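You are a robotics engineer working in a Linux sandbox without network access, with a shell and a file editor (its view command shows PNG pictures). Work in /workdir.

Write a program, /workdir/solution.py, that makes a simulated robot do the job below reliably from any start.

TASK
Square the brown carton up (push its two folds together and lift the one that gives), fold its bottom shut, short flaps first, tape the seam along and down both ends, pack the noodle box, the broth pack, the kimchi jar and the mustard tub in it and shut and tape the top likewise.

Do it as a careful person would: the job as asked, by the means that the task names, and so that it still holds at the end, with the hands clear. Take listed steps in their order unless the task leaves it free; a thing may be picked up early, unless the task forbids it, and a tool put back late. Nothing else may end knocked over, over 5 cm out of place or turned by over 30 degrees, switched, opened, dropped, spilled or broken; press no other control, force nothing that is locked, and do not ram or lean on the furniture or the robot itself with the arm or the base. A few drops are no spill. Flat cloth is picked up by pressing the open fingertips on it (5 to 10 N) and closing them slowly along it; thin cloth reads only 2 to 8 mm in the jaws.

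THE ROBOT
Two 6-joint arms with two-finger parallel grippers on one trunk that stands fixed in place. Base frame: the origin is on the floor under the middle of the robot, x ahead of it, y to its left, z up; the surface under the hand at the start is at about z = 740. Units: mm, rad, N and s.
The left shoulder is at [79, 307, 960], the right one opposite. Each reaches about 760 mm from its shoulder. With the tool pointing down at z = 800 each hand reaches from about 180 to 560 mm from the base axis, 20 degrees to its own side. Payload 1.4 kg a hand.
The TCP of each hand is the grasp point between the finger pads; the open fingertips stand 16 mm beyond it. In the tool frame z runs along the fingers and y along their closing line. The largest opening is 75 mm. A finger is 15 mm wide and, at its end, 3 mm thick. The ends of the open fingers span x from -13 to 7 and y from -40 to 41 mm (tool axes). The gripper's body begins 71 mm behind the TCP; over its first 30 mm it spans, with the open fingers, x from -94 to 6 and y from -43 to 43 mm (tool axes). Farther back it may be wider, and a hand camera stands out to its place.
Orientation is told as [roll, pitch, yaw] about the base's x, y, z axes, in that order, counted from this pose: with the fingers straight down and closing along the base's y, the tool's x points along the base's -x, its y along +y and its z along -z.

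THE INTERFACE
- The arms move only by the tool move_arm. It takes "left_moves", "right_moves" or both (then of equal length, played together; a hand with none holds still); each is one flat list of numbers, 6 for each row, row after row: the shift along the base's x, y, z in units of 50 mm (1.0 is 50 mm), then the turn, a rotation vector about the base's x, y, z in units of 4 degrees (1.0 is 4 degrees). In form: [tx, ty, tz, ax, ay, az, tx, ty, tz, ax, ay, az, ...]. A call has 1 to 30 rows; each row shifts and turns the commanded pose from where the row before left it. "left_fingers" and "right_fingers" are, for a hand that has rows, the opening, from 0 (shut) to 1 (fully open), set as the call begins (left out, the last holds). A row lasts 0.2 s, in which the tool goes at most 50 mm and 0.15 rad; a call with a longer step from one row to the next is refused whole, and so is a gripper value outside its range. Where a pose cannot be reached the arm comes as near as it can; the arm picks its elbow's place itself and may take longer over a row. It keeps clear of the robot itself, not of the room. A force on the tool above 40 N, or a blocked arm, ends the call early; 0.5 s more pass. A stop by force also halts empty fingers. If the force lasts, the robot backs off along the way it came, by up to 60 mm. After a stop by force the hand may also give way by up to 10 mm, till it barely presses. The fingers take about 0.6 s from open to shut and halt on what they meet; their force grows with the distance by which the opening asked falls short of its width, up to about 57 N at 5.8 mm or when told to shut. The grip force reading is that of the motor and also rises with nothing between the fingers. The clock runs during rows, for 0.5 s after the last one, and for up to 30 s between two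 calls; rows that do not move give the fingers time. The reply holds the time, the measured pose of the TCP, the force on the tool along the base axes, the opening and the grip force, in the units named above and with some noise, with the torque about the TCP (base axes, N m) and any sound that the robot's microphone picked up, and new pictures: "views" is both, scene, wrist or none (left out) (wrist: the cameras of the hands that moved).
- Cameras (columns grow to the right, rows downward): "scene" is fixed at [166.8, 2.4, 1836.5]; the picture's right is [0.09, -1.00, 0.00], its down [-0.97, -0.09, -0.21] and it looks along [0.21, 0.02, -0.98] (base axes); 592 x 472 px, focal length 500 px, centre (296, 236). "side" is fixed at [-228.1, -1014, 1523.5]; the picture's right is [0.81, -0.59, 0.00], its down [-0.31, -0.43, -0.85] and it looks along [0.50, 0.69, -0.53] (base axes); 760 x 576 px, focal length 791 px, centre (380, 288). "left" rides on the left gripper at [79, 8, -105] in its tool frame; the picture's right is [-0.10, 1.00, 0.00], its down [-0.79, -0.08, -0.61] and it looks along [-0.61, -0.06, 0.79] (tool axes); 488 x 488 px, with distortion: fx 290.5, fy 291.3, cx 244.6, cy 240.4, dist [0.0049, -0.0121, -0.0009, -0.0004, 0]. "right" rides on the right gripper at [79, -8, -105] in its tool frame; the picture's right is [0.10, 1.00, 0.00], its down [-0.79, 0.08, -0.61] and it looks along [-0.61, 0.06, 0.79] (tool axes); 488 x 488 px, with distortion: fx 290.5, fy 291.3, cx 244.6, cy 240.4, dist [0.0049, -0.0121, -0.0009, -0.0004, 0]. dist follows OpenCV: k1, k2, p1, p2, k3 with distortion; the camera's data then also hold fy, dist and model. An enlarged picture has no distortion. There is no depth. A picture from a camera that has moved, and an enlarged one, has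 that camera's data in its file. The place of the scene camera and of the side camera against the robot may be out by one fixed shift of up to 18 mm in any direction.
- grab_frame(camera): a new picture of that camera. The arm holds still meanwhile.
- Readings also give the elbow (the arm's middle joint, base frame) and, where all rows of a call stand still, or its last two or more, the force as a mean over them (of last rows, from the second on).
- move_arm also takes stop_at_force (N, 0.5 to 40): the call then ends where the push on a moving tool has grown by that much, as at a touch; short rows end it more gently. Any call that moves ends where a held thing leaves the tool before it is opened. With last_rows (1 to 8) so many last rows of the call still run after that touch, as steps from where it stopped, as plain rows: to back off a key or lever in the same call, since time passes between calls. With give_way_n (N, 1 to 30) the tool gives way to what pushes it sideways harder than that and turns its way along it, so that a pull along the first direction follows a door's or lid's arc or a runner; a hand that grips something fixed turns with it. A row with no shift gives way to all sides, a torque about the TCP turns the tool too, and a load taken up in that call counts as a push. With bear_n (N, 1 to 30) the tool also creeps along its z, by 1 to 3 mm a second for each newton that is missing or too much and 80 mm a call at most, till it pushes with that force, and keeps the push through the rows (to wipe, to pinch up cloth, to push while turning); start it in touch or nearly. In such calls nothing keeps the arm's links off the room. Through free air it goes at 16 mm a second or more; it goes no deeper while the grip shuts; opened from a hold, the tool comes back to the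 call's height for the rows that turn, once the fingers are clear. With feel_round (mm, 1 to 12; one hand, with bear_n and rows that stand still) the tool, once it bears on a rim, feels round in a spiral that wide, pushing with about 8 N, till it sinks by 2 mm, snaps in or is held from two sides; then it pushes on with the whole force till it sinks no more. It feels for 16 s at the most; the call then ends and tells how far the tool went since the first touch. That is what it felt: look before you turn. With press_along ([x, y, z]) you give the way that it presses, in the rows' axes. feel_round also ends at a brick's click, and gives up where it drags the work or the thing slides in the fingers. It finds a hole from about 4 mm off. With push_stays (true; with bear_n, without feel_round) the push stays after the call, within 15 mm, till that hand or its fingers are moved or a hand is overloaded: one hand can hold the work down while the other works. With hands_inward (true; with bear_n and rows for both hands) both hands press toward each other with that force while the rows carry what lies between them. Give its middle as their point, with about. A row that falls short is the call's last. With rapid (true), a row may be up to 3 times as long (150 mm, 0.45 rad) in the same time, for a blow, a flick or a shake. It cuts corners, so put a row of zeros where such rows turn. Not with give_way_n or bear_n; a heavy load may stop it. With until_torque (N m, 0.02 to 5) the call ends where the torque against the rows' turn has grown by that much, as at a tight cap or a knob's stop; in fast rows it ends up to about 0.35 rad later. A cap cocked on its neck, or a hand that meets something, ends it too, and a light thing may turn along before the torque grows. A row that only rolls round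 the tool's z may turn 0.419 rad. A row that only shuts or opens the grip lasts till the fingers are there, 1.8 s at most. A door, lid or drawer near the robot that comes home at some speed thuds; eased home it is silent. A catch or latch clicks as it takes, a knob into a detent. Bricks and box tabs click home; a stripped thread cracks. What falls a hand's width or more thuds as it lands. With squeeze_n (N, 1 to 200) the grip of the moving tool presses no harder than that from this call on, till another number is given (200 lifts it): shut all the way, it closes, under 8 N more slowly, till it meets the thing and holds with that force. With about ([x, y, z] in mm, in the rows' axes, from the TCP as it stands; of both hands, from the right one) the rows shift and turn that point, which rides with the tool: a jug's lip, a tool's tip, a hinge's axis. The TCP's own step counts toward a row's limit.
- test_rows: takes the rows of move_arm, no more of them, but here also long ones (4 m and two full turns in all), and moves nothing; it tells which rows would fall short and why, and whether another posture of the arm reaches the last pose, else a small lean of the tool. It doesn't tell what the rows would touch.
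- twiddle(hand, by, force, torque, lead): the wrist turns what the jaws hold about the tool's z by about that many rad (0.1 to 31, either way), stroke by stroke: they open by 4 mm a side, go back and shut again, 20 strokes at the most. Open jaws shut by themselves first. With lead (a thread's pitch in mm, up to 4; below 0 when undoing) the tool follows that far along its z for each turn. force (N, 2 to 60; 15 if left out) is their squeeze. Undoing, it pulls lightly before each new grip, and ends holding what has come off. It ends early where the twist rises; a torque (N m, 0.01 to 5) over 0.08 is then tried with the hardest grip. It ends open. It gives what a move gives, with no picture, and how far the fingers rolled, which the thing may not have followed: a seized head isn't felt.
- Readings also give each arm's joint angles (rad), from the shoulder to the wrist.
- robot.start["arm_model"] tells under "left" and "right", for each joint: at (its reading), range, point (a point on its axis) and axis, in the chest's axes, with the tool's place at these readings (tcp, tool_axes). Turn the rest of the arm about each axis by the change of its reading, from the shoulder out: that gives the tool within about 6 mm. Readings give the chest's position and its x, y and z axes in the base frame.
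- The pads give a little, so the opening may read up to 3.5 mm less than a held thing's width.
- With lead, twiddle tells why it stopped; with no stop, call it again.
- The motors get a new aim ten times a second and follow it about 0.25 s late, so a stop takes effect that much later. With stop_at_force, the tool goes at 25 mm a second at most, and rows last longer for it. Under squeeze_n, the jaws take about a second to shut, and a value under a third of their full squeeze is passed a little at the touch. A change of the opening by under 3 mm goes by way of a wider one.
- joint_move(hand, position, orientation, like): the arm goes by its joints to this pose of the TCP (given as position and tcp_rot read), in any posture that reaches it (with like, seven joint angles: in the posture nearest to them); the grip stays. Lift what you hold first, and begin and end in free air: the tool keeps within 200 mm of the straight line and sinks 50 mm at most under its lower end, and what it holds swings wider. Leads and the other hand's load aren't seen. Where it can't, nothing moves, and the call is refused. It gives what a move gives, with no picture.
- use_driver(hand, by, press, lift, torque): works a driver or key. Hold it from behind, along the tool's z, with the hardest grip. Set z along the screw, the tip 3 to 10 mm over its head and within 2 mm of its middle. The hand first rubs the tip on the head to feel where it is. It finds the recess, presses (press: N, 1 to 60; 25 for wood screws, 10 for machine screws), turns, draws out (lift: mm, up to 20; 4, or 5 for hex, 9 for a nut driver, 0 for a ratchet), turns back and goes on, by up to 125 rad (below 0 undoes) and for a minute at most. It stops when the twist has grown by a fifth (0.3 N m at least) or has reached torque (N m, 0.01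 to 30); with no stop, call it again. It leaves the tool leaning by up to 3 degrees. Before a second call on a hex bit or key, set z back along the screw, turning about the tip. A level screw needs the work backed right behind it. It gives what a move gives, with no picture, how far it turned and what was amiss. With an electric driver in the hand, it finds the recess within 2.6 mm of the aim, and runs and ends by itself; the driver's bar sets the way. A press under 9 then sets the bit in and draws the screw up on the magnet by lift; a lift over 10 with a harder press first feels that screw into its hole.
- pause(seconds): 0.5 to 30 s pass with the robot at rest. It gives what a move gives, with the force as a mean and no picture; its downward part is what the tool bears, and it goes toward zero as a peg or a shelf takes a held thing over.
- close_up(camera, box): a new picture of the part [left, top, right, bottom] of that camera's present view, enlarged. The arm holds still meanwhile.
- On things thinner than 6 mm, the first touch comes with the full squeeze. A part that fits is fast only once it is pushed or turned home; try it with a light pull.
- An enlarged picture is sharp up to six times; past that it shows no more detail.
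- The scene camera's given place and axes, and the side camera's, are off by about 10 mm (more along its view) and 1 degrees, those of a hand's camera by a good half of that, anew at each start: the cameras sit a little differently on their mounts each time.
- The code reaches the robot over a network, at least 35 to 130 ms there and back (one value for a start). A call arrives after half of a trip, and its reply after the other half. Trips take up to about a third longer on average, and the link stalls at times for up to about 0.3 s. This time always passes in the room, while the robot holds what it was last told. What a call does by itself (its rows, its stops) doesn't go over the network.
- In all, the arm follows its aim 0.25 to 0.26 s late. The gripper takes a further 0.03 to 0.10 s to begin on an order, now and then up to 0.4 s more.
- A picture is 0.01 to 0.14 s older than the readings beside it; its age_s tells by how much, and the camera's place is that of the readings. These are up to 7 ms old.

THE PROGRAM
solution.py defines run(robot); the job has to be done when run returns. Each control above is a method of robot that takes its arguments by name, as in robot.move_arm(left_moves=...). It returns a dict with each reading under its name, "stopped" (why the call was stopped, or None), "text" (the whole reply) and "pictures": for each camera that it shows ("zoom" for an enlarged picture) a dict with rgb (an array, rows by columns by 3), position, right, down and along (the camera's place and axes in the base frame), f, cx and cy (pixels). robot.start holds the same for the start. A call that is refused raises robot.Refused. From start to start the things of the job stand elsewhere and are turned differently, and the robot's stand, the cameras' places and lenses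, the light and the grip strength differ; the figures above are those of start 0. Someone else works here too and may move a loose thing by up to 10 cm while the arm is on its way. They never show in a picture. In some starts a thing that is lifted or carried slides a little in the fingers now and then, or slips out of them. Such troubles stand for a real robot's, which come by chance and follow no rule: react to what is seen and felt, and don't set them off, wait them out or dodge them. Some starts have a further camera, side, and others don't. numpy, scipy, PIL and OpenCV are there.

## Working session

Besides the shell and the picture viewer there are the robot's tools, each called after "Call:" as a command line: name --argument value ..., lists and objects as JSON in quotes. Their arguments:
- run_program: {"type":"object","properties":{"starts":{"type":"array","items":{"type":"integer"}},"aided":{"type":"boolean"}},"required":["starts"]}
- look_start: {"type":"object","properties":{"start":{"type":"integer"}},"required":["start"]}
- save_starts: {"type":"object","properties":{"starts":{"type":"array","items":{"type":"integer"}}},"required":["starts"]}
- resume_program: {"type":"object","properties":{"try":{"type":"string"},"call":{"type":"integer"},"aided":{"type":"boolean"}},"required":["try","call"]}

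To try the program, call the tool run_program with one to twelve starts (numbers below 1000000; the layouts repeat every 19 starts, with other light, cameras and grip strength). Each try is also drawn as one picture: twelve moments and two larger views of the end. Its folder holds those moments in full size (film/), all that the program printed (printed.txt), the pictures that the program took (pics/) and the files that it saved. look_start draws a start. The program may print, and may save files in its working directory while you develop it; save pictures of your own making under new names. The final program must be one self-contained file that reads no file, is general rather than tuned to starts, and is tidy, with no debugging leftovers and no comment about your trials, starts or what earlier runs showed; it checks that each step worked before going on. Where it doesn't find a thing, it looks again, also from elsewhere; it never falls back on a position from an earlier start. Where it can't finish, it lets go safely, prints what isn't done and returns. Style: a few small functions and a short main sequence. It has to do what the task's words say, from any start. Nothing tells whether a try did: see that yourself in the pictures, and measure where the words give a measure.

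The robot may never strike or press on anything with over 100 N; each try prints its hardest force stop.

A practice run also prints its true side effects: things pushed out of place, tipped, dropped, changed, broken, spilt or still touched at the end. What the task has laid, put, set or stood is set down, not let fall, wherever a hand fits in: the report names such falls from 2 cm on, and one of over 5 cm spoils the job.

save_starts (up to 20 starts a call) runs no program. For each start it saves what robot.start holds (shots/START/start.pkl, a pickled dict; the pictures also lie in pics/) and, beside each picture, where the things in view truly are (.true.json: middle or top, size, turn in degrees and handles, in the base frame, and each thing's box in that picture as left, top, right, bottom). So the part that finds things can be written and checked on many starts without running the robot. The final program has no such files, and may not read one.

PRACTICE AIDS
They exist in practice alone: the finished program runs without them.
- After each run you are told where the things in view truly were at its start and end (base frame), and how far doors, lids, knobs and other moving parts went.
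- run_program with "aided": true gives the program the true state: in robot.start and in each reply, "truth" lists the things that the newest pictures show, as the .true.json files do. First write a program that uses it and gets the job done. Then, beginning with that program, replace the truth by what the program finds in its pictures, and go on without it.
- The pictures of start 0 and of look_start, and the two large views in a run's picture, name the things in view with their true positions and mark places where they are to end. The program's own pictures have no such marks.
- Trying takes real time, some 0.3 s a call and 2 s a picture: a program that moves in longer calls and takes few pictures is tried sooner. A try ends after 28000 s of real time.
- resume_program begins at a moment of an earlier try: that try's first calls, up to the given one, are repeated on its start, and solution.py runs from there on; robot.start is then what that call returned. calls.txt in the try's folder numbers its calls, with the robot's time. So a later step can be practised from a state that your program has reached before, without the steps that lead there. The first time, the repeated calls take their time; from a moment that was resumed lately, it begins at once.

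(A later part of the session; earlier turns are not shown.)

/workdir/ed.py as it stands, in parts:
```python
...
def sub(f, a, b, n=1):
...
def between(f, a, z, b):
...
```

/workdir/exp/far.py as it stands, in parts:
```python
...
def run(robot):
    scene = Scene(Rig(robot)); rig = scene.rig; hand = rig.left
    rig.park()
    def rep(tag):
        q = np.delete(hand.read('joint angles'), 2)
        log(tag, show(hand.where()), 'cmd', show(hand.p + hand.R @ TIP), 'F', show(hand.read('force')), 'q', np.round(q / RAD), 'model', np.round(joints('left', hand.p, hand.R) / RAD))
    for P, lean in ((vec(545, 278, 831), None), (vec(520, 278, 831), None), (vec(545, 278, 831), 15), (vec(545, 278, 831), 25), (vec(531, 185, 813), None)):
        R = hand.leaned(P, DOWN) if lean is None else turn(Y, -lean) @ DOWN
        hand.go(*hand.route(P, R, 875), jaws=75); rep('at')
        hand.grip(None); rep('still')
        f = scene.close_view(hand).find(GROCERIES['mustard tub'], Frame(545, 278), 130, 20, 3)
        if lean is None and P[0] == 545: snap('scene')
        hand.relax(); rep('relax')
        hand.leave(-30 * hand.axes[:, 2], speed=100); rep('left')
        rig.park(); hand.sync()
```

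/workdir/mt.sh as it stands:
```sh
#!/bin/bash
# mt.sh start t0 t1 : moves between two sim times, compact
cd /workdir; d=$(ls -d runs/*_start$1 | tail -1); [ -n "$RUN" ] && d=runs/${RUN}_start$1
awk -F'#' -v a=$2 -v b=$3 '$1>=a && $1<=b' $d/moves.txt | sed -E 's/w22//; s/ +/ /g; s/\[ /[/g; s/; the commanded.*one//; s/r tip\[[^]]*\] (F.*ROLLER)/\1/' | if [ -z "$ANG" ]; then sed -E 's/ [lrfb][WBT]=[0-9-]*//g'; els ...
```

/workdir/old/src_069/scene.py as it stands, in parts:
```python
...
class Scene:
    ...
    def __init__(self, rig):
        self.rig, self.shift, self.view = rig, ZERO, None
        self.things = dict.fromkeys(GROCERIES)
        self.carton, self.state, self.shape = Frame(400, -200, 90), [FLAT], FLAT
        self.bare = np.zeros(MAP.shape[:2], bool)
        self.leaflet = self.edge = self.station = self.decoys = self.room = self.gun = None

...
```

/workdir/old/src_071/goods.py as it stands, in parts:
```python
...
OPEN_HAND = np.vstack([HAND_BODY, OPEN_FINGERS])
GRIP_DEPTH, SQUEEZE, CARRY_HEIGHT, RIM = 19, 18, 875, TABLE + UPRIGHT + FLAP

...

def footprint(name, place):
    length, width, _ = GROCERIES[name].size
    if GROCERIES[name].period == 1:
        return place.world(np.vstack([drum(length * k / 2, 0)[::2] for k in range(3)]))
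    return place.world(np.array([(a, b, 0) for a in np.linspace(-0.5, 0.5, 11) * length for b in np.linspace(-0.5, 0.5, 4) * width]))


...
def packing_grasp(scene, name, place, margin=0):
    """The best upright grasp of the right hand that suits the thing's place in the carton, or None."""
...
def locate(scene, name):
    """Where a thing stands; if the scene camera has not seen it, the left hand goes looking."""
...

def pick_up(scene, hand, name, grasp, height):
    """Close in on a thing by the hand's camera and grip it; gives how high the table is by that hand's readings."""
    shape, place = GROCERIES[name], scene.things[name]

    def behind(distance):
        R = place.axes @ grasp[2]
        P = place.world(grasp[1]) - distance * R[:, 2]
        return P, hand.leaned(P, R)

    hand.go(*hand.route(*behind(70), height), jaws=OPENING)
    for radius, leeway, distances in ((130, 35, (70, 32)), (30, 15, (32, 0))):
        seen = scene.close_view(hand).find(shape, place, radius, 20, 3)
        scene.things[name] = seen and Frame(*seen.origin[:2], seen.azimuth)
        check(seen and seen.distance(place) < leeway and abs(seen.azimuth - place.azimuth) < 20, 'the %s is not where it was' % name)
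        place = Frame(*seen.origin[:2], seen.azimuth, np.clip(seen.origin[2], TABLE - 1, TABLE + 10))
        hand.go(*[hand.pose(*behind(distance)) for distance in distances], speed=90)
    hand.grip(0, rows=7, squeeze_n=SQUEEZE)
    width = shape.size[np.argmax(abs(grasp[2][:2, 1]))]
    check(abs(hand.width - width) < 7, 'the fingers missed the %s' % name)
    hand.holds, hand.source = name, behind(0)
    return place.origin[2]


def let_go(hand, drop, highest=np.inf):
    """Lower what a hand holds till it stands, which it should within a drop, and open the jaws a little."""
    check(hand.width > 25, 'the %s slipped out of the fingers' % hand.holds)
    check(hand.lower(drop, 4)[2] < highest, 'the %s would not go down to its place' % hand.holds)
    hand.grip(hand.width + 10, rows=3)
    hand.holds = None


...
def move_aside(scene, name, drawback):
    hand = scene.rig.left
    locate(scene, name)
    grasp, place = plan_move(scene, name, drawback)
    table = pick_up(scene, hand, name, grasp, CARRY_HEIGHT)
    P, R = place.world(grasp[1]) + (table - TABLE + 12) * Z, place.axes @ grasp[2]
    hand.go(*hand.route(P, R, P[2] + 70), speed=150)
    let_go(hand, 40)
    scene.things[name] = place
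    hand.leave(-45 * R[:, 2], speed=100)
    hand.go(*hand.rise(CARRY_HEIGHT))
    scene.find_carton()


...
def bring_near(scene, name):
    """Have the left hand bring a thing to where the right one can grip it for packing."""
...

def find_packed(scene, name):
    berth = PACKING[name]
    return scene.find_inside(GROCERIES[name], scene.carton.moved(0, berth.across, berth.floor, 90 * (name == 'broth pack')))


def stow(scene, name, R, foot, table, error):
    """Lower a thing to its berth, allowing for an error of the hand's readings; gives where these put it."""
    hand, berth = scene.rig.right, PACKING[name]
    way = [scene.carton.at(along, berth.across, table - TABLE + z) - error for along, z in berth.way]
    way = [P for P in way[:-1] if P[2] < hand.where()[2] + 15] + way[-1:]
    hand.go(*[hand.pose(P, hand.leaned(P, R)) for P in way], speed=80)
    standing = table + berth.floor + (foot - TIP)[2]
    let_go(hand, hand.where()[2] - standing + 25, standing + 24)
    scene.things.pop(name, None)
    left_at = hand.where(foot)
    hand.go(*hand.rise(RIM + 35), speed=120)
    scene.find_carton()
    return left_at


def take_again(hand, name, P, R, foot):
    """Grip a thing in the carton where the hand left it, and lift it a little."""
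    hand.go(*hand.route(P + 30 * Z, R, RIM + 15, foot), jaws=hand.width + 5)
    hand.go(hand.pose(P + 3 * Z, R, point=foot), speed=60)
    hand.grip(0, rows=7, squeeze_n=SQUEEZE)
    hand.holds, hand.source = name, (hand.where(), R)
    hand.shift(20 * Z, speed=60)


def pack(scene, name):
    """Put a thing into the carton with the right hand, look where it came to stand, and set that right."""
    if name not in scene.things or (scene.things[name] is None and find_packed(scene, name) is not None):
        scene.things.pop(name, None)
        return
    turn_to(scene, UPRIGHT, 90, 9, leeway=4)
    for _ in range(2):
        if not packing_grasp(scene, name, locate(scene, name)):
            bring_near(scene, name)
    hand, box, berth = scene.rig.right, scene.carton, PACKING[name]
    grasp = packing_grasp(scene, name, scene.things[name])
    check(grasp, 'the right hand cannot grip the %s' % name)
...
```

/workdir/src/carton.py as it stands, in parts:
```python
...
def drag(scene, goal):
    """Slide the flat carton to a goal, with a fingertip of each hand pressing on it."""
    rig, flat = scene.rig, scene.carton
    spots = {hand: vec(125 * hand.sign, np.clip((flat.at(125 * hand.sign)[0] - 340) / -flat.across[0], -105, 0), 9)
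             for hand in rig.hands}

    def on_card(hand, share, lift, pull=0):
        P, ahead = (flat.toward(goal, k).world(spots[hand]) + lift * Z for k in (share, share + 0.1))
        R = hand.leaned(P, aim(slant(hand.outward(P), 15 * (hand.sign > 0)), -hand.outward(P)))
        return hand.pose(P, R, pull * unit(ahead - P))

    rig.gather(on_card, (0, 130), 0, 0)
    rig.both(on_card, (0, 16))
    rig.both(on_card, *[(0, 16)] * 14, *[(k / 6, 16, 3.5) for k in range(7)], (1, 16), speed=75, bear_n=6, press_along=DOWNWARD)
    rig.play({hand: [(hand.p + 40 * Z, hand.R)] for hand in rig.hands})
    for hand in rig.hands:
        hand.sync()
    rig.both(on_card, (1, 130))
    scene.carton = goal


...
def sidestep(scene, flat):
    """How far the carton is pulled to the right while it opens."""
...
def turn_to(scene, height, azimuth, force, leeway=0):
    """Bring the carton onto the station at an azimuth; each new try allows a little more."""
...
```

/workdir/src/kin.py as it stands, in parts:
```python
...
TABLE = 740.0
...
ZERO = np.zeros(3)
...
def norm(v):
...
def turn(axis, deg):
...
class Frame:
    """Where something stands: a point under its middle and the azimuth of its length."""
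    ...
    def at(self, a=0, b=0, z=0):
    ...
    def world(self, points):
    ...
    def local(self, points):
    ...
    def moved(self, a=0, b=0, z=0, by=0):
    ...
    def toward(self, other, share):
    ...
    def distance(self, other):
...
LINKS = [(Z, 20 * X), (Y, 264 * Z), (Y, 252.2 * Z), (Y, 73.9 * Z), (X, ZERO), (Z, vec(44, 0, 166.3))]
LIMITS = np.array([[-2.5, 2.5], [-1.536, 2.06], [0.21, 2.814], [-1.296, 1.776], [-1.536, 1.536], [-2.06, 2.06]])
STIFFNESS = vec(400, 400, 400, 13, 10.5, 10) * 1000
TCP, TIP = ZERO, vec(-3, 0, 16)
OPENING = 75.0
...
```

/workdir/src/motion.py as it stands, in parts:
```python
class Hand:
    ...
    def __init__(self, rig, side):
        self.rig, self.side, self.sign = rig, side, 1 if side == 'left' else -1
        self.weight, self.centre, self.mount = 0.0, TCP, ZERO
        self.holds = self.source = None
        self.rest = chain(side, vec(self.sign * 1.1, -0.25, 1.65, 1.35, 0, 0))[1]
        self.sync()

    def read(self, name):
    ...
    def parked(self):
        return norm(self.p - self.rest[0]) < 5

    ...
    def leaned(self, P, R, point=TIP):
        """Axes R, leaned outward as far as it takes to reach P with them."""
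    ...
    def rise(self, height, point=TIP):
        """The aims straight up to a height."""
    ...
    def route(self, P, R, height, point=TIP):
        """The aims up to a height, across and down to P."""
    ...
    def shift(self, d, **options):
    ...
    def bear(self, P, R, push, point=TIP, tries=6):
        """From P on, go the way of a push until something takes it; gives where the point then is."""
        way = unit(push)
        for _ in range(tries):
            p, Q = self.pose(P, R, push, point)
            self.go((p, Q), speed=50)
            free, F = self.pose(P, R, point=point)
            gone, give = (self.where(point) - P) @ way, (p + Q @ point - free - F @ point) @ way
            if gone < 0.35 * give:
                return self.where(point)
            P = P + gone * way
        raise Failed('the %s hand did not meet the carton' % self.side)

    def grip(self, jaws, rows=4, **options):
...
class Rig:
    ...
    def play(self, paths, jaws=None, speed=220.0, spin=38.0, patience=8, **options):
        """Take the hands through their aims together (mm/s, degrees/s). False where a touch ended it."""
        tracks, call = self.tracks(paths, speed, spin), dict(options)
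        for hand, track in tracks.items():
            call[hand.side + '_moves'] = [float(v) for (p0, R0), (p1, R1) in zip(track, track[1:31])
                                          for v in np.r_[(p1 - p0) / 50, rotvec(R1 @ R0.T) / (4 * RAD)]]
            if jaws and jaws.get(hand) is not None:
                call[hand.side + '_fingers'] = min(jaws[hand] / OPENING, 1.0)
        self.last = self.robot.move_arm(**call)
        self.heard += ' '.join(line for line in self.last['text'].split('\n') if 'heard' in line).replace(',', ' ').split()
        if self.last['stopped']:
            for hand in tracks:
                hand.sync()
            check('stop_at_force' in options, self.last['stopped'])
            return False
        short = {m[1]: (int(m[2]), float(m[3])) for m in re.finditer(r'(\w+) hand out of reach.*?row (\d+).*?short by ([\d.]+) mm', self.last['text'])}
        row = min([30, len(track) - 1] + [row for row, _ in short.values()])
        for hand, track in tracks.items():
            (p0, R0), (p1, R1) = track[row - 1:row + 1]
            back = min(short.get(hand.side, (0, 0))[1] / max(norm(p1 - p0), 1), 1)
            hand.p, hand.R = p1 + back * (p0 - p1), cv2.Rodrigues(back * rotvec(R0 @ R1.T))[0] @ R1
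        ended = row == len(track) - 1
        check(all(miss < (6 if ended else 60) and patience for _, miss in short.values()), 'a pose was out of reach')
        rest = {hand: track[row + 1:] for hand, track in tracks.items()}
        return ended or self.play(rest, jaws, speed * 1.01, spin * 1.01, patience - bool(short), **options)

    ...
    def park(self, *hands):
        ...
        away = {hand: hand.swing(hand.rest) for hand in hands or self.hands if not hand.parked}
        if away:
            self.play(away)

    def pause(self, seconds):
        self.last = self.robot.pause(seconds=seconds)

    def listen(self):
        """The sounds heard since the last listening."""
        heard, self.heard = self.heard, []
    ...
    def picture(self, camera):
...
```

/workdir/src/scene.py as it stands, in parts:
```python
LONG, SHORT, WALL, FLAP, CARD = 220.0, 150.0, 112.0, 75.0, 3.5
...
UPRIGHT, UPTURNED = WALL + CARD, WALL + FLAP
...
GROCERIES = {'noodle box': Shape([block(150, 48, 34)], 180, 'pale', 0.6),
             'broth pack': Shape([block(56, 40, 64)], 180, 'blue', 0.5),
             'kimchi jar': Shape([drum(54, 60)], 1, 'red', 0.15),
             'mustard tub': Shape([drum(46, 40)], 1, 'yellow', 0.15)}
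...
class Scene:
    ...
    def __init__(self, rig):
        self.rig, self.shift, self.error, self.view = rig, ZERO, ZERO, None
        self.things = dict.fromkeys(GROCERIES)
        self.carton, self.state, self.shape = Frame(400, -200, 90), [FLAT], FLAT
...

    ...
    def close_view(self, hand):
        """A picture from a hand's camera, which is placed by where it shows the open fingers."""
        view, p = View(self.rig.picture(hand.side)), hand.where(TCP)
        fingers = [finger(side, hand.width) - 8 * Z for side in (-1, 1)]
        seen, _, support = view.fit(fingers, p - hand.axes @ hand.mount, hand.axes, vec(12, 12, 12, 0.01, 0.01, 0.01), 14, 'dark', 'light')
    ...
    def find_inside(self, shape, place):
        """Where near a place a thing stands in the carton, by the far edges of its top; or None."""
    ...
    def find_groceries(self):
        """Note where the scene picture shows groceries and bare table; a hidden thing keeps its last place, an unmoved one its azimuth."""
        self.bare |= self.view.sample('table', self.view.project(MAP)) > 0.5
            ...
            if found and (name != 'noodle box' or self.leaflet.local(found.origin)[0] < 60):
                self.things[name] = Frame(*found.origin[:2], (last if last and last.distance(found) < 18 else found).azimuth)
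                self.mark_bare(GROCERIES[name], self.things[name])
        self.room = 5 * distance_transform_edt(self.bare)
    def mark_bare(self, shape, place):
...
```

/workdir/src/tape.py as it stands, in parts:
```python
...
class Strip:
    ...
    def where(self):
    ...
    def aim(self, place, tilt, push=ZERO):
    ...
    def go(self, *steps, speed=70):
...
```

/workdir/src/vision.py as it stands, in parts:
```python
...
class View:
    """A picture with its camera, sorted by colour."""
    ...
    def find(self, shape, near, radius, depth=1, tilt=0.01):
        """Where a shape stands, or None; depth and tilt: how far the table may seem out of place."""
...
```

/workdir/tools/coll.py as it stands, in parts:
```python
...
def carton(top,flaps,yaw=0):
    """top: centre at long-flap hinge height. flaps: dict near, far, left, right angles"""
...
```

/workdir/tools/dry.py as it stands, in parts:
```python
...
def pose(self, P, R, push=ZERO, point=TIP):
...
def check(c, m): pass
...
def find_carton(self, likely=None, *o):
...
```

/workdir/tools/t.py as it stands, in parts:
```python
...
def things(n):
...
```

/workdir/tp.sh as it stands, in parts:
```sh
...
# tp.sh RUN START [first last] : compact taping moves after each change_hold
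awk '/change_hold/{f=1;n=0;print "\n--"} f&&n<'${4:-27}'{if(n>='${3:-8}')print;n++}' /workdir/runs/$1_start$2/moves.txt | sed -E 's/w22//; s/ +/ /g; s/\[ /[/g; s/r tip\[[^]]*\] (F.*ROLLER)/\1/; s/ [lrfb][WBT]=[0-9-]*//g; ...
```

```bash
cd /workdir && cat tools/ends.py | head -20; python3 tools/ends.py 071 | cut -c1-200; for d in runs/071_start*; do echo -n "${d##*start}: "; grep -E "rips|line_up" $d/log.txt | sed -E 's/.*line_up.*/|/; s/.*rips +-> ([0-9]+).*/\1/; s/.*FAILED.*/X/' | tr '\n' ' '; echo; done
```

```text
import re, sys, glob
for f in sorted(glob.glob('/workdir/runs/%s_start*/moves.txt' % sys.argv[1])):
    out = []; last = None
    for l in open(f):
        m = re.search(r'#(\d+) (\w+) .*ROLLER\[\s*(-?\d+)\s+(-?\d+)\s+(-?\d+)\]', l)
        if not m: continue
        a, b, z = map(int, m.groups()[2:]); kind = m[2]
        if kind in ('roll', 'bear') and abs(b) < 20 and z < 2 and abs(a) > 100:
            side = 'F' if a < 0 else 'L'
            if last != (side, int(m[1]) - 1): out.append('\n   %s#%s a%d:' % (side, m[1], a))
            last = (side, int(m[1])); h = re.search(r'heard: ([a-z, ]+)', l)
            out.append('%s%d%s' % ('b' if kind == 'bear' else '', z, '(' + ''.join(w.strip()[0] for w in h[1].split(',')) + ')' if h else ''))
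    print(f.split('/')[3], ' '.join(out))
071_start21 
   F#210 a-115: b-57 b-55 -54 -53 -41(r) -31 -19 -8(r) 
   L#240 a116: b-11 b-16 -14(r) -12 -22(r) -34(r) -43 -54 -56 -55(s) 
   F#452 a-118: b-56 b-53 -53(r) -50 -41 -31(r) -20 -9(r) 
   L#482 a121: b-14 b-17 -14(r) -12 -23(r) -33 -43(r) -56(sr) 
   F#537 a-119: b-56 b-53 -52(rsr) -51 -41 -31(r) -19 -9(r)
071_start25 
   F#141 a-110: b-59 b-56 -55 -54 -42(r) -31 -19(r) 
   L#171 a126: b-15(r) -12 -11 -23(r) -34 -43(r) -53 -54 -53(s)
071_start28 
   F#148 a-114: b-59 b-56 -56 -55 -44 -31(r) -19 -8(r) 
   L#178 a118: b-11 b-13 b-16 -12 -11(r) -23 -33 -43(r) -54 -55 -55(s) 
   F#470 a-113: b-55 b-53 -52(r) -51 -41 -31(r) -19 -7(r) 
   L#500 a117: b-14 b-16 -13 -12(r) -23 -34(r) -44 -54(sr) 
   F#555 a-111: b-57 b-55 -55 -53 -41(r) -29 -19 -8(r) 
   L#585 a118: b-13 b-16 -12 -11(r) -22 -34(r) -44 -53(sr) 
   F#640 a-111: b-59 b-54 -54 -53 -42(r) -30 -19 -9(r) 
   L#671 a114: b-12 b-14 -13 -12(r) -24 -33(r) -44 -56(sr)
071_start29 
   F#149 a-123: b-55 b-54 -54(r) -52 -41 -31(r) -20 -8(r) 
   L#179 a129: b-18 -15 -13(r) -22 -33 -44(r) -53 -53 -51(s) 
   F#421 a-123: b-56 b-54 -53(r) -51 -42 -30 -20 -9 
   F#430 a-118: -55 -52 -42 -30 -19 -9 
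   F#437 a-116: -54 -52 -41 -29(r) -20 -9(r) 
   L#465 a134: b-20 -15(r) -13 -22(r) -33 -43(r) -54 -54 -52(s)
071_start31 
071_start32 
   F#162 a-123: b-55 b-54 -54(r) -52 -41 -31(r) -20 -8(r) 
   L#192 a118: b-12 b-15 -13(r) -11 -22(r) -32 -44(r) -54 -55 -53(s) 
   F#431 a-122: b-57 b-54 -54(r) -52 -41(sr) -30 -19(r) -9(r) 
   F#486 a-125: b-57 b-55 -54(rsr) -53 -41 -31(r) -20 -9(r) 
   F#541 a-125: b-57 b-55 -55(r) -53(sr) -42 -30(r) -21 -10(r) 
   F#596 a-125: b-56 b-55 -54(r) -52 -41 -30(r) -20 -9(r) 
   L#626 a121: b-14 b-17 -14(r) -12 -22(r) -33 -43(r) -54(sr) 
   F#683 a-126: b-54 b-52 -51(r) -50 -40 -30(r) -19 -8(r) 
   L#713 a119: b-14(r) b-17 -15 -12 -24(r) -33 -44(r) -54(sr)
071_start33 
   F#158 a-127: b-55 -54(r) -52 -42 -31(r) -21 -9(r) 
   L#187 a118: b-11 b-14 -11(r) -11 -23 -34 -44 -54 
   L#196 a113: -10 -23(r) -33 -44(r) -54 -55 -53(s)
071_start34 
   F#151 a-138: b-54 -54(r) -53 -41 -31(r) -19(r) -9 
   L#180 a129: b-16 -13 -12(r) -22 -32 -43(r) -54 -53(s)
071_start35 
   F#206 a-126: b-56 -54(r) -51 -42 -30(r) -19 -9 
   L#235 a132: b-19 -13 -13(r) -21(r) -33 -43(r) -54 -54 -53(s) 
   F#484 a-133: b-55(r) -54(sr) -51 -40(r) -30 -20 -10(r) 
   F#538 a-130: b-55 -52(r) -50 -41 -31(r) -20 -9(r) 
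   L#567 a140: b-21(sr) -15 -13(r) -22(r) -33 -44(r) -54
071_start38 
   F#182 a-144: b-54(r) -54 -53 -42 -31(r) -19 -9 
   L#211 a127: b-16 -14 -13(r) -23(r) -33 -43(r) -53 -53(s)
071_start39 
   F#180 a-124: b-55 b-54 -54(r) -52 -41 -30(r) -20 -9(r) 
   F#263 a-127: b-57 -54 -51(r) -41 -31(r) -19 -9(r) 
   L#292 a133: b-19(r) -15 -13 -22 -32 -43 -54 
   F#349 a-127: b-56 -54 -52 -41(r) -31(r) -19 -9(r) 
   L#378 a136: b-19 -15 -14 -21 -33 -43 -54 
   L#386 a134: -9(r) -24(r) -34 -44(r) -55 -54 -53(s) 
   F#821 a-126: b-56 b-54 -54 -50(r) -41 -31(r) -19 -10(r) 
   F#882 a-126: b-55 b-52 -51(r) -49 -39 -29(r) -20 -9(r) 
   L#912 a145: b-24 -15 -12 -20 -32(r) -44 -54(r) -54 -53(s)
071_start43 
   F#252 a-126: b-56 -54(r) -52 -42 -31(r) -21(r) -9 
   L#281 a127: b-17(r) -14 -12 -22(r) -33 -43(r) -54 -54 -53(s)
21: | | 2 2 9 3 | 3 2 10 X | X 
25: | 3 2 9 3 
28: | 2 2 10 2 | 3 2 9 X | 2 2 9 X | 2 2 9 X | 
29: | 3 2 9 2 | 1 0 2 2 9 3 
31: 
32: | 3 2 9 3 | X | X | X | 3 2 10 X | 3 2 9 X 
33: | 3 2 10 1 2 
34: | 3 2 9 2 
35: | 2 2 8 3 | X | 3 2 9 X 
38: | 2 2 8 3 
39: | 3 1 X | 3 2 9 1 | 3 2 9 0 3 | 3 0 | 3 1 6 3 
43: | | | 3 2 9 3 
```

```bash
cd /workdir && RUN=071 ANG=1 W=150 ./mt.sh 39 380 440 | grep -E "BOX|heard" | sed -E 's/^ ?[0-9]*#[0-9]* //' | tail -22; echo; RUN=071 ANG=1 W=150 ./mt.sh 39 1735 1762 | sed -E 's/^ ?[0-9]*#[0-9]* //' | tail -16;  sed -n '/SAVED step 13/,$p' runs/071_start39/log.txt | grep -E "line_up|gauge|rips|find_carton" | cut -c1-130; grep -E "line_up" runs/071_start*/log.txt | sed -E 's/runs.071_start//; s/.log.txt//; s/line_up +-> None//' | cut -c1-70 | paste - - 
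```

```text
hold_both_flaps l tip[382 -130 940] F[-1 -0 12] w74 BOX[407 -150 871 145] rW=87 lW=87 lB=98 rB=97 bB=84
hold_both_flaps l tip[378 -129 926] F[-2 3 26] w41 BOX[408 -150 871 146] rW=87 lW=87 lB=98 rB=96
bear F[-1 -3 -3] ROLLER[-66 112 -15] BOX[408 -148 871 146] rW=87 lW=87 lB=98 rB=96
bear F[-2 -4 -3] ROLLER[-67 110 -17] BOX[409 -148 871 145] rW=87 lW=87 lB=98 rB=96
go F[0 0 -4] ROLLER[56 128 -17] BOX[408 -148 871 145] rW=87 lW=87 lB=98 rB=96
bear F[-2 -4 -2] ROLLER[57 102 -17] BOX[408 -148 871 146] rW=87 lW=87 lB=98 rB=96
go F[-1 1 -4] ROLLER[-162 -1 -55] BOX[408 -148 871 145] rW=87 lW=87 lB=98 rB=96
roll F[6 -5 -4] ROLLER[-117 -1 -54] heard: rip BOX[408 -149 871 145] rW=87 lW=87 lB=98 rB=96
roll F[6 -4 -6] ROLLER[-116 0 -30] heard: rip 
roll F[6 -5 -6] ROLLER[-116 -0 -9] heard: rip 
gauge F[0 -0 -5] ROLLER[-120 -1 -8] BOX[408 -150 871 145] rW=87 lW=87 lB=98 rB=96
roll F[1 -1 2] ROLLER[-96 2 19] heard: rip 
roll F[-1 1 5] ROLLER[-97 1 19] BOX[408 -150 871 145] rW=87 lW=87 lB=99 rB=96 fB=91
change_hold l tip[453 -74 968] F[-1 1 -1] w41 BOX[408 -152 871 146] rW=87 lW=87 lB=100 rB=96 fB=91
roll F[-0 1 3] ROLLER[14 1 17] heard: snap 
roll F[-1 0 4] ROLLER[41 2 11] BOX[408 -150 871 146] rW=87 lW=87 lB=100 rB=96 fB=91
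roll F[0 -1 1] ROLLER[54 1 8] heard: rip BOX[408 -150 871 146] rW=87 lW=87 lB=99 rB=96
lay_strip l tip[443 -133 927] F[2 -2 26] w41 BOX[408 -151 871 146] rW=87 lW=87 lB=98 rB=96
roll F[1 -1 2] ROLLER[66 -1 7] heard: rip 
roll F[0 -1 1] ROLLER[82 -1 6] heard: rip 
roll F[-1 -1 3] ROLLER[98 -1 5] heard: rip 

roll F[4 -4 -5] ROLLER[-119 -0 -54] 
roll F[6 -5 -4] ROLLER[-118 -3 -50] heard: rip 
roll F[6 -4 -6] ROLLER[-118 -3 -41] 
roll F[6 -4 -6] ROLLER[-118 -2 -31] heard: rip 
roll F[4 -4 -6] ROLLER[-118 -0 -19] 
roll F[6 -4 -6] ROLLER[-118 0 -10] heard: rip 
gauge F[2 -1 -6] ROLLER[-123 1 -8] 
go F[2 -0 -2] ROLLER[-99 0 15] 
roll F[-1 -0 2] ROLLER[-98 4 13] 
roll F[-1 -1 5] ROLLER[-98 1 12] 
roll F[2 -0 4] ROLLER[-95 -0 13] 
roll F[1 -1 2] ROLLER[-77 2 13] 
go F[-1 0 -6] ROLLER[-78 3 69] 
relax l tip[378 -140 866] F[-3 3 12] w42 
tape l tip[377 -139 929] F[-1 0 -0] w42 BOX[451 -98 797 139] lW=88 lT=92 rT=96 fT=53 bT=53
tape l tip[179 536 1006] F[1 1 0] w42 BOX[403 -159 797 139] rW=88 lW=88 lT=92 rT=96 fT=53 bT=53
1607#753 find_carton  -> F(405,-136,740|143) h165 misfit 1.6 bT=51
1631#761 find_carton  -> F(396,-149,740|140) h165 misfit 2.0 rT=96 bT=51
1656#779 find_carton  -> F(398,-150,740|140) h119 misfit 1.1 rT=96 bT=51
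1722#811 gauge [-0 -0 -1] [ 0  0 14] -> None F(398,-150,856|140) roller[14  5  5] at[-73  42  14]
1731#819 line_up  -> None F(390,-158,856|135) roller[14  5  5] at[ 44 123 -19]
1742#828 rips  -> 3 
1743#829 gauge [1 0 0] [-124   -0   -0] -> None F(390,-158,856|135) roller[14  4  5] at[-124    1   -8]
1750#834 rips  -> 0 
1787#853 find_carton  -> F(398,-150,740|140) h119 misfit 1.1 rT=96 bT=53
1826#872 gauge [-0 -0 -1] [ 0  0 14] -> None F(398,-150,855|140) roller[13  5  5] at[-63  40  13]
1835#880 line_up  -> None F(393,-155,855|135) roller[13  5  5] at[ 47 120 -18]
1846#889 rips  -> 3 
1848#890 gauge [1 0 0] [-124   -0   -0] -> None F(393,-155,855|135) roller[13  4  5] at[-124    1   -8]
1854#895 rips  -> 1 
1875#909 rips  -> 6 
1876#910 gauge [-0 -0 -1] [ 0  0 14] -> None F(393,-155,855|135) roller[ 2 -7  1] at[98 -3 14]
1885#918 rips  -> 3 
1919#934 find_carton (,,,) -> F(398,-149,740|141) h119 misfit 1.4 rT=96 bT=90
21:380#162 line_up  FAILED Failed the right hand did not meet the cart	21:465#208  F(396,-178,927|145) roller[-3 -1 -1] at[ 64 121 -23]
21:1011#450  F(396,-174,856|143) roller[-5 -2 -2] at[ 60 124 -22]	21:1148#535  F(395,-176,856|144) roller[-5 -2 -2] at[ 65 123 -21]
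25:320#139  F(390,-133,927|144) roller[8 3 3] at[ 62 120 -21]	28:343#146  F(396,-174,927|143) roller[-9 -3 -4] at[ 60 120 -21]
28:1071#468  F(389,-186,856|142) roller[-8 -3 -3] at[ 65 122 -18]	28:1205#553  F(389,-187,856|143) roller[-8 -3 -3] at[ 66 125 -21]
28:1341#638  F(391,-189,856|144) roller[-6 -2 -2] at[ 67 123 -22]	28:1476#723 line_up  FAILED Failed the right hand did not meet the car
29:340#147  F(391,-176,927|146) roller[6 2 2] at[ 60 120 -19]	29:956#419  F(398,-172,856|144) roller[4 1 1] at[ 55 120 -19]
32:355#160  F(394,-174,927|140) roller[-1 -0 -0] at[ 57 121 -19]	32:956#429  F(401,-166,856|142) roller[-1 -0 -0] at[ 62 121 -20]
32:1052#484  F(397,-169,856|143) roller[-3 -1 -1] at[ 61 124 -19]	32:1147#539  F(397,-170,856|143) roller[-2 -1 -1] at[ 56 124 -19]
32:1243#594  F(397,-169,856|143) roller[-2 -1 -1] at[ 56 122 -20]	32:1379#681  F(400,-166,856|142) roller[-2 -1 -1] at[ 54 123 -14]
33:390#156  F(391,-169,927|142) roller[7 2 3] at[ 59 122 -20]	34:338#149  F(394,-165,927|147) roller[11  4  4] at[ 56 120 -16]
35:462#204  F(389,-179,927|139) roller[12  4  5] at[ 53 121 -21]	35:1078#482  F(395,-167,856|140) roller[11  4  4] at[ 53 123 -21]
35:1172#536  F(398,-170,856|140) roller[9 3 4] at[ 53 123 -19]	38:432#180  F(396,-161,927|143) roller[12  4  5] at[ 53 120 -22]
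39:401#178  F(397,-146,927|143) roller[14  5  6] at[ 52 121 -18]	39:549#261  F(388,-160,927|136) roller[14  5  5] at[ 50 122 -20]
39:690#347  F(402,-163,927|136) roller[14  5  5] at[ 47 122 -18]	39:1731#819  F(390,-158,856|135) roller[14  5  5] at[ 44 123 -19]
39:1835#880  F(393,-155,855|135) roller[13  5  5] at[ 47 120 -18]	43:378#161 line_up  FAILED Failed the right hand did not meet the cart
43:458#205 line_up  FAILED Failed the right hand did not meet the cart	43:539#250  F(388,-168,927|144) roller[10  3  4] at[ 61 123 -18]
```

```bash
cd /workdir && grep -l "left the tool" runs/0[67]*_start*/moves.txt | while read f; do echo "== $f"; grep -B1 "left the tool" $f | sed -E 's/ +/ /g; s/; the commanded.*one//; s/stopped in//; s/the held thing left the tool/SLIP/; s/BOX.*//; s/ROLLER[^]]*\]//; s/F\[[^]]*\]//' | grep -v '^--' | paste - - | cut -c1-190; done; grep -h "wrist" runs/0[67]*_start*/log.txt | grep -vE ", 0\)|None$" | grep -v "red tape" | cut -c1-120 | head; grep -h "wrist red" runs/07*_start*/log.txt | grep -vE ", [0-3]\)|None$" | cut -c1-120 | head
```

```text
== runs/069_start29/moves.txt
 72#32 grip l tip[408 3 787]  w53 	 74#33 move_aside l tip[456 77 870]  w35  row 9 (left hand): SLIP 
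343#142 grip r tip[ 440 -559 758]  w22 	345#143 take r tip[ 448 -553 883]  w0  row 7 (right hand): SLIP 
688#319 grip l tip[623 63 779]  w40 	690#320 move_aside l tip[554 35 873]  w22  row 9 (left hand): SLIP 
== runs/070_start21/moves.txt
441#207 tape r tip[ 325 -308 1195]  w22  	450#209 _traced_play r tip[ 442 -567 959]  w0   row 7 (right hand): SLIP heard: thud 
450#209 put_down r tip[ 442 -567 959]  w0   row 7 (right hand): SLIP heard: thud 	
== runs/070_start32/moves.txt
407#194 release r tip[ 463 -503 789]  w0  	408#195 release r tip[ 464 -501 791]  w0   row 3 (right hand): SLIP 
== runs/070_start38/moves.txt
814#425 go r tip[ 536 -253 1085]  w0  heard: thud 	815#426 bear r tip[ 528 -247 1084]  w0   row 3 (right hand): SLIP 
== runs/071_start21/moves.txt
1172#550 put_down r tip[ 313 -312 1199]  w22  heard: snap 	1180#552 _traced_play r tip[ 431 -536 1013]  w0   row 3 (right hand): SLIP 
1180#552 put_down r tip[ 431 -536 1013]  w0   row 3 (right hand): SLIP 	
== runs/071_start28/moves.txt
966#412 relax l tip[ 375 -125 838]  w57 	967#413 tape l tip[ 378 -123 863]  w44  row 3 (left hand): SLIP 
== runs/071_start32/moves.txt
 38#18 grip l tip[423 93 789]  w56 	 40#19 move_aside l tip[461 159 870]  w38  row 8 (left hand): SLIP 
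== runs/071_start35/moves.txt
111#48 grip l tip[365 9 786]  w40 	114#49 move_aside l tip[490 130 867]  w22  row 12 (left hand): SLIP 
380#161 grip r tip[ 328 -551 759]  w22 	382#162 take r tip[ 333 -545 913]  w0  row 7 (right hand): SLIP 
1234#579 put_down r tip[ 304 -304 1214]  w22  	1241#580 put_down r tip[ 361 -514 982]  w0   row 30 (right hand): SLIP heard: thud 
== runs/071_start39/moves.txt
1040#520 grip r tip[354 162 789]  w56 	1043#521 pack r tip[350 157 948]  w36  row 11 (right hand): SLIP 
1388#677 grip r tip[389 161 768]  w45 	1393#678 pack r tip[ 412 -117 970]  w27  row 26 (right hand): SLIP heard: thud 
1479#705 grip r tip[404 36 762]  w45 	1481#706 pack r tip[397 32 862]  w32  row 8 (right hand): SLIP 
1645#771 grip r tip[ 466 -495 759]  w22 	1647#772 take r tip[ 470 -489 914]  w0   row 7 (right hand): SLIP 
== runs/071_start43/moves.txt
1272#573 grip l tip[439 84 762]  w45 	1274#574 move_aside l tip[438 84 815]  w27  row 9 (left hand): SLIP 
645#302   wrist broth pa F(662,137,743|45) true ([651.0, 149.0, 773.0], -135.0, 1)
631#291   wrist noodle b F(370,128,756|-17) true ([372.0, 126.0, 765.0], -15.0, 25)
554#250   wrist noodle b F(459,146,701|88) true ([463.0, 194.0, 764.0], 87.0, 90)
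574#258   wrist noodle b F(460,148,702|88) true ([463.0, 194.0, 764.0], 87.0, 90)
594#266   wrist noodle b F(460,147,702|88) true ([463.0, 194.0, 764.0], 87.0, 90)
600#277   wrist broth pa F(301,181,738|110) true ([304.0, 175.0, 768.0], 99.0, 90)
601#279   wrist broth pa F(303,179,735|110) true ([304.0, 175.0, 768.0], 99.0, 90)
635#292   wrist broth pa F(313,161,754|73) true ([307.0, 164.0, 768.0], -9.0, 90)
637#294   wrist broth pa F(309,161,752|68) true ([307.0, 164.0, 768.0], -9.0, 90)
659#305   wrist broth pa F(303,170,739|77) true ([307.0, 166.0, 768.0], -103.0, 90)
```

```bash
cd /workdir && grep -l "wrist.*, \(90\|25\))" runs/0[67]*_start*/log.txt; cat runs/071_start32/printed.txt | tail -5; grep -rl "tipped" runs/07* 2>/dev/null | grep -v solution | head; python3 -c "
import cv2; im=cv2.imread('runs/071_start32/film.png'); print(im.shape); cv2.imwrite('view/a.png', cv2.resize(im[:120],None,fx=0.8,fy=0.8))"; grep -A12 "FAILED" runs/069_start29/log.txt | grep -E "wrist|FAILED" | cut -c1-130 | head -20
```

```text
runs/069_start29/log.txt
runs/070_start35/log.txt
runs/071_start25/log.txt
Mishap: the tape tore
Mishap: the tape tore
Mishap: the tape tore
Mishap: the tape tore
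Mishap: the tape tore
(1000, 1280, 3)
 80#34 let_go l 40 FAILED Failed the kimchi jar slipped out of the fingers
 80#34 back_off  FAILED Failed the kimchi jar slipped out of the fingers
 80#34 square_up  FAILED Failed the kimchi jar slipped out of the fingers
104#41   wrist kimchi j F(406,-24,747|-1) true ([408.0, -31.0, 770.0], -112.0, 0)
106#43   wrist kimchi j F(408,-24,746|-0) true ([408.0, -31.0, 770.0], -112.0, 0)
345#143 take  FAILED Failed stopped in row 7 (right hand): the held thing left the tool; the commanded pose is now the measured on
345#143 tape 187.00 6 FAILED Failed stopped in row 7 (right hand): the held thing left the tool; the commanded pose is now the mea
379#158   wrist red tape F(406,-601,744|45) true ([410.0, -594.0, 769.0], 46.0, 0)
381#160   wrist red tape F(405,-602,744|44) true ([410.0, -594.0, 769.0], 46.0, 0)
382#162   wrist red tape F(405,-602,745|44) true ([410.0, -594.0, 769.0], 46.0, 0)
690#320 pack broth pack FAILED Failed stopped in row 9 (left hand): the held thing left the tool; the commanded pose is now the me
696#321 let_go l 40 FAILED Failed the broth pack slipped out of the fingers
696#321 back_off  FAILED Failed the broth pack slipped out of the fingers
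```

```bash
cd /workdir
python3 - <<'E'
exec(open('/workdir/ed.py').read())
sub('kin','[0.21, 2.814]','[0.38, 2.814]')
sub('motion','return norm(self.p - self.rest[0]) < 5','return norm(self.p - self.rest[0]) < 30')
sub('motion','''        if away:
            self.play(away)
''','''        if away:
            self.play(away)
            self.sync(*away)

    def sync(self, *hands):
        for hand in hands or self.hands:
            hand.sync()
''')
sub('motion','''speed=50)
        for hand in self.hands:
            hand.sync()
''','''speed=50)
        self.sync()
''')
sub('motion','''            for hand in tracks:
                hand.sync()
''','''            self.sync(*tracks)
''')
sub('carton','''    for hand in rig.hands:
        hand.sync()
''','''    rig.sync()
''')
# scene
sub('scene','''        view, p = View(self.rig.picture(hand.side)), hand.where(TCP)
''','''        hand.sync()
        view, p = View(self.rig.picture(hand.side)), hand.where(TCP)
''')
sub('scene','''self.rig, self.shift, self.error, self.view = rig, ZERO, ZERO, None
        self.things = dict.fromkeys(GROCERIES)''','''self.rig, self.shift, self.view = rig, ZERO, None
        self.things, self.errors = dict.fromkeys(GROCERIES), {}''')
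sub('scene','a hidden thing keeps its last place, an unmoved one its azimuth.','a hidden or unmoved thing keeps its last place.')
sub('scene','''self.things[name] = Frame(*found.origin[:2], (last if last and last.distance(found) < 18 else found).azimuth)
                self.mark_bare(GROCERIES[name], self.things[name])''','''self.things[name] = last if last and last.distance(found) < 18 else Frame(*found.origin[:2], found.azimuth)
                self.mark_bare(GROCERIES[name], found)''')
sub('motion','self.weight, self.centre, self.mount = 0.0, TCP, ZERO','self.weight, self.centre, self.mount, self.table = 0.0, TCP, ZERO, TABLE')
# goods
between('goods','GRIP_DEPTH, SQUEEZE','def footprint','''GRIP_DEPTH, SQUEEZE, CARRY_HEIGHT, RIM = 19, 45, 875, TABLE + UPRIGHT + FLAP

# Where each thing goes: toward the robot from the carton's middle, the height of what it stands on, how far it may be
# off along and across the carton, the azimuth of the hand's camera, and the earlier thing that shows how the hand errs.
# Last, the fingertips' way in, along the carton and above the table: the hand is nearly as long as the carton, so each
# of its ends enters by a sidestep. The tall stacks stand in the middle, where the short flaps pass them.
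Berth = namedtuple('Berth', 'across floor play camera like way')
PACKING = {'noodle box': Berth(-20, 8, (25, 9), -90, None, [(0, 155), (-16, 135), (-16, 105), (14, 98), (14, 58), (0, 55)]),
           'broth pack': Berth(40, 4, (9, 8), 180, 'noodle box', [(0, 180), (0, 97), (0, 70)]),
           'kimchi jar': Berth(-20, 42, (5, 12), -90, 'noodle box', [(0, 180), (-16, 145), (-16, 110), (0, 104)]),
           'mustard tub': Berth(40, 68, (8, 12), 180, 'broth pack', [(0, 160), (0, 115)])}


''')
between('goods','def pick_up','def let_go','''def pick_up(scene, hand, name, grasp, height):
    """Close in on a thing by the hand's camera, till two looks agree, and grip it."""
    shape, place = GROCERIES[name], scene.things[name]

    def behind(distance):
        R = place.axes @ grasp[2]
        P = place.world(grasp[1]) - distance * R[:, 2]
        return P, hand.leaned(P, R)

    hand.go(*hand.route(*behind(70), height), jaws=OPENING)
    for radius, share, distances in ((130, 1, (70, 32)), (45, 1, [32]), (45, 0.7, [32]), (45, 0.5, [32])):
        seen = scene.close_view(hand).find(shape, place, radius, 20, 3)
        scene.things[name] = seen and Frame(*seen.origin[:2], seen.azimuth)
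        check(seen and seen.distance(place) < 45 and abs(seen.azimuth - place.azimuth) < 20, 'the %s is not where it was' % name)
        hand.table, agreed = np.clip(seen.origin[2], TABLE - 1, TABLE + 10), seen.distance(place) < 6 and len(distances) == 1
        place = place.toward(Frame(*seen.origin[:2], seen.azimuth, hand.table), share)
        hand.go(*[hand.pose(*behind(distance)) for distance in distances], speed=90)
        if agreed:
            break
    check(hand.go(hand.pose(*behind(0)), stop_at_force=12) or hand.where()[2] < behind(8)[0][2], 'the fingers landed on the %s' % name)
    take_hold(hand, name, behind(0))


def take_hold(hand, name, source):
    hand.grip(0, rows=7, squeeze_n=SQUEEZE)
    check(abs(hand.width - GROCERIES[name].size[:2]).min() < 7, 'the fingers missed the %s' % name)
    hand.holds, hand.source = name, source


''')
sub('goods','''    table = pick_up(scene, hand, name, grasp, CARRY_HEIGHT)
    P, R = place.world(grasp[1]) + (table - TABLE + 12) * Z,''','''    pick_up(scene, hand, name, grasp, CARRY_HEIGHT)
    P, R = place.world(grasp[1]) + (hand.table - TABLE + 12) * Z,''')
s=open('/workdir/src/goods.py').read()
s=s[:s.index('def find_packed')]+'''def find_packed(scene, name):
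    berth = PACKING[name]
    return scene.find_inside(GROCERIES[name], scene.carton.moved(0, berth.across, berth.floor))


def in_carton(scene, name):
    """The tool's axes for packing a thing, and the point of the tool under that thing."""
    return aim(-Z, turn(Z, PACKING[name].camera) @ -scene.carton.across @ turn(Z, 180)), TIP + (GROCERIES[name].size[2] - GRIP_DEPTH) * Z


def fetch(scene, name):
    """Pick a thing up with the right hand and carry it over the carton."""
    turn_to(scene, UPRIGHT, 90, 9, leeway=4)
    for _ in range(2):
        if not packing_grasp(scene, name, locate(scene, name)):
            bring_near(scene, name)
    hand, grasp = scene.rig.right, packing_grasp(scene, name, scene.things[name])
    check(grasp, 'the right hand cannot grip the %s' % name)
    pick_up(scene, hand, name, grasp, RIM + 35)
    R, foot = in_carton(scene, name)
    hand.go(*hand.route(scene.carton.at(0, PACKING[name].across / 2, UPRIGHT + 45) - scene.errors[name], R, RIM + 25, foot), speed=150)


def take_again(scene, name, seen):
    """Grip a thing that stands in the carton, and lift it a little."""
    hand, (R, foot) = scene.rig.right, in_carton(scene, name)
    P = seen - scene.errors[name] + (hand.table - TABLE) * Z
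    hand.go(*hand.route(P + 30 * Z, R, RIM + 15, foot), jaws=GROCERIES[name].size[int(name == 'noodle box')] + 15)
    hand.go(hand.pose(P, R, point=foot), stop_at_force=12)
    take_hold(hand, name, (hand.where(), R))
    hand.shift(20 * Z, speed=60)


def stow(scene, name):
    """Lower a thing to its berth, let go, and look how far from the hand's readings it stands."""
    hand, berth, (R, foot) = scene.rig.right, PACKING[name], in_carton(scene, name)
    way = [scene.carton.at(along, berth.across, hand.table - TABLE + z) - scene.errors[name] for along, z in berth.way]
    way = [P for P in way[:-1] if P[2] < hand.where()[2] + 15] + way[-1:]
    hand.go(*[hand.pose(P, hand.leaned(P, R)) for P in way], speed=80)
    standing = hand.table + berth.floor + (foot - TIP)[2]
    let_go(hand, hand.where()[2] - standing + 25, standing + 24)
    scene.things.pop(name, None)
    left_at = hand.where(foot)
    hand.go(*hand.rise(RIM + 35), speed=120)
    scene.find_carton()
    seen = find_packed(scene, name)
    if seen is not None:
        change = (seen - left_at - scene.errors[name]) * (1, 1, 0)
        scene.errors[name] = scene.errors[name] + change - 0.5 * (change @ R[:, 0]) * R[:, 0]


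def pack(scene, name):
    """Put a thing into the carton, look where it came to stand, and set that right; one that fell in is set down anew."""
    berth = PACKING[name]
    scene.errors.setdefault(name, scene.errors.get(berth.like, ZERO))
    if name in scene.things and (scene.things[name] or find_packed(scene, name) is None):
        fetch(scene, name)
        stow(scene, name)
    for _ in range(3):
        seen = find_packed(scene, name)
        if seen is None or name not in scene.things and np.all(abs(scene.carton.local(seen)[:2] - (0, berth.across)) < berth.play):
            return
        take_again(scene, name, seen)
        stow(scene, name)
'''
s=s.replace("aim(-Z, turn(Z, PACKING[name].camera) @ -scene.carton.across @ turn(Z, 180)), TIP + (GROCERIES[name].size[2] - GRIP_DEPTH) * Z","aim(-Z, scene.carton.moved(by=PACKING[name].camera - 90).along), TIP + (GROCERIES[name].size[2] - GRIP_DEPTH) * Z")
open('/workdir/src/goods.py','w').write(s)
E
cat ed.py
```

```text
import sys
def sub(f, a, b, n=1):
    p='/workdir/src/'+f+'.py'; s=open(p).read()
    assert s.count(a)>=1, ('missing', f, a[:60])
    assert n==0 or s.count(a)==n, ('count', s.count(a), a[:60])
    open(p,'w').write(s.replace(a,b))
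def between(f, a, z, b):
    p='/workdir/src/'+f+'.py'; s=open(p).read(); i=s.index(a); j=s.index(z,i) if z else len(s)
    open(p,'w').write(s[:i]+b+s[j:])
```

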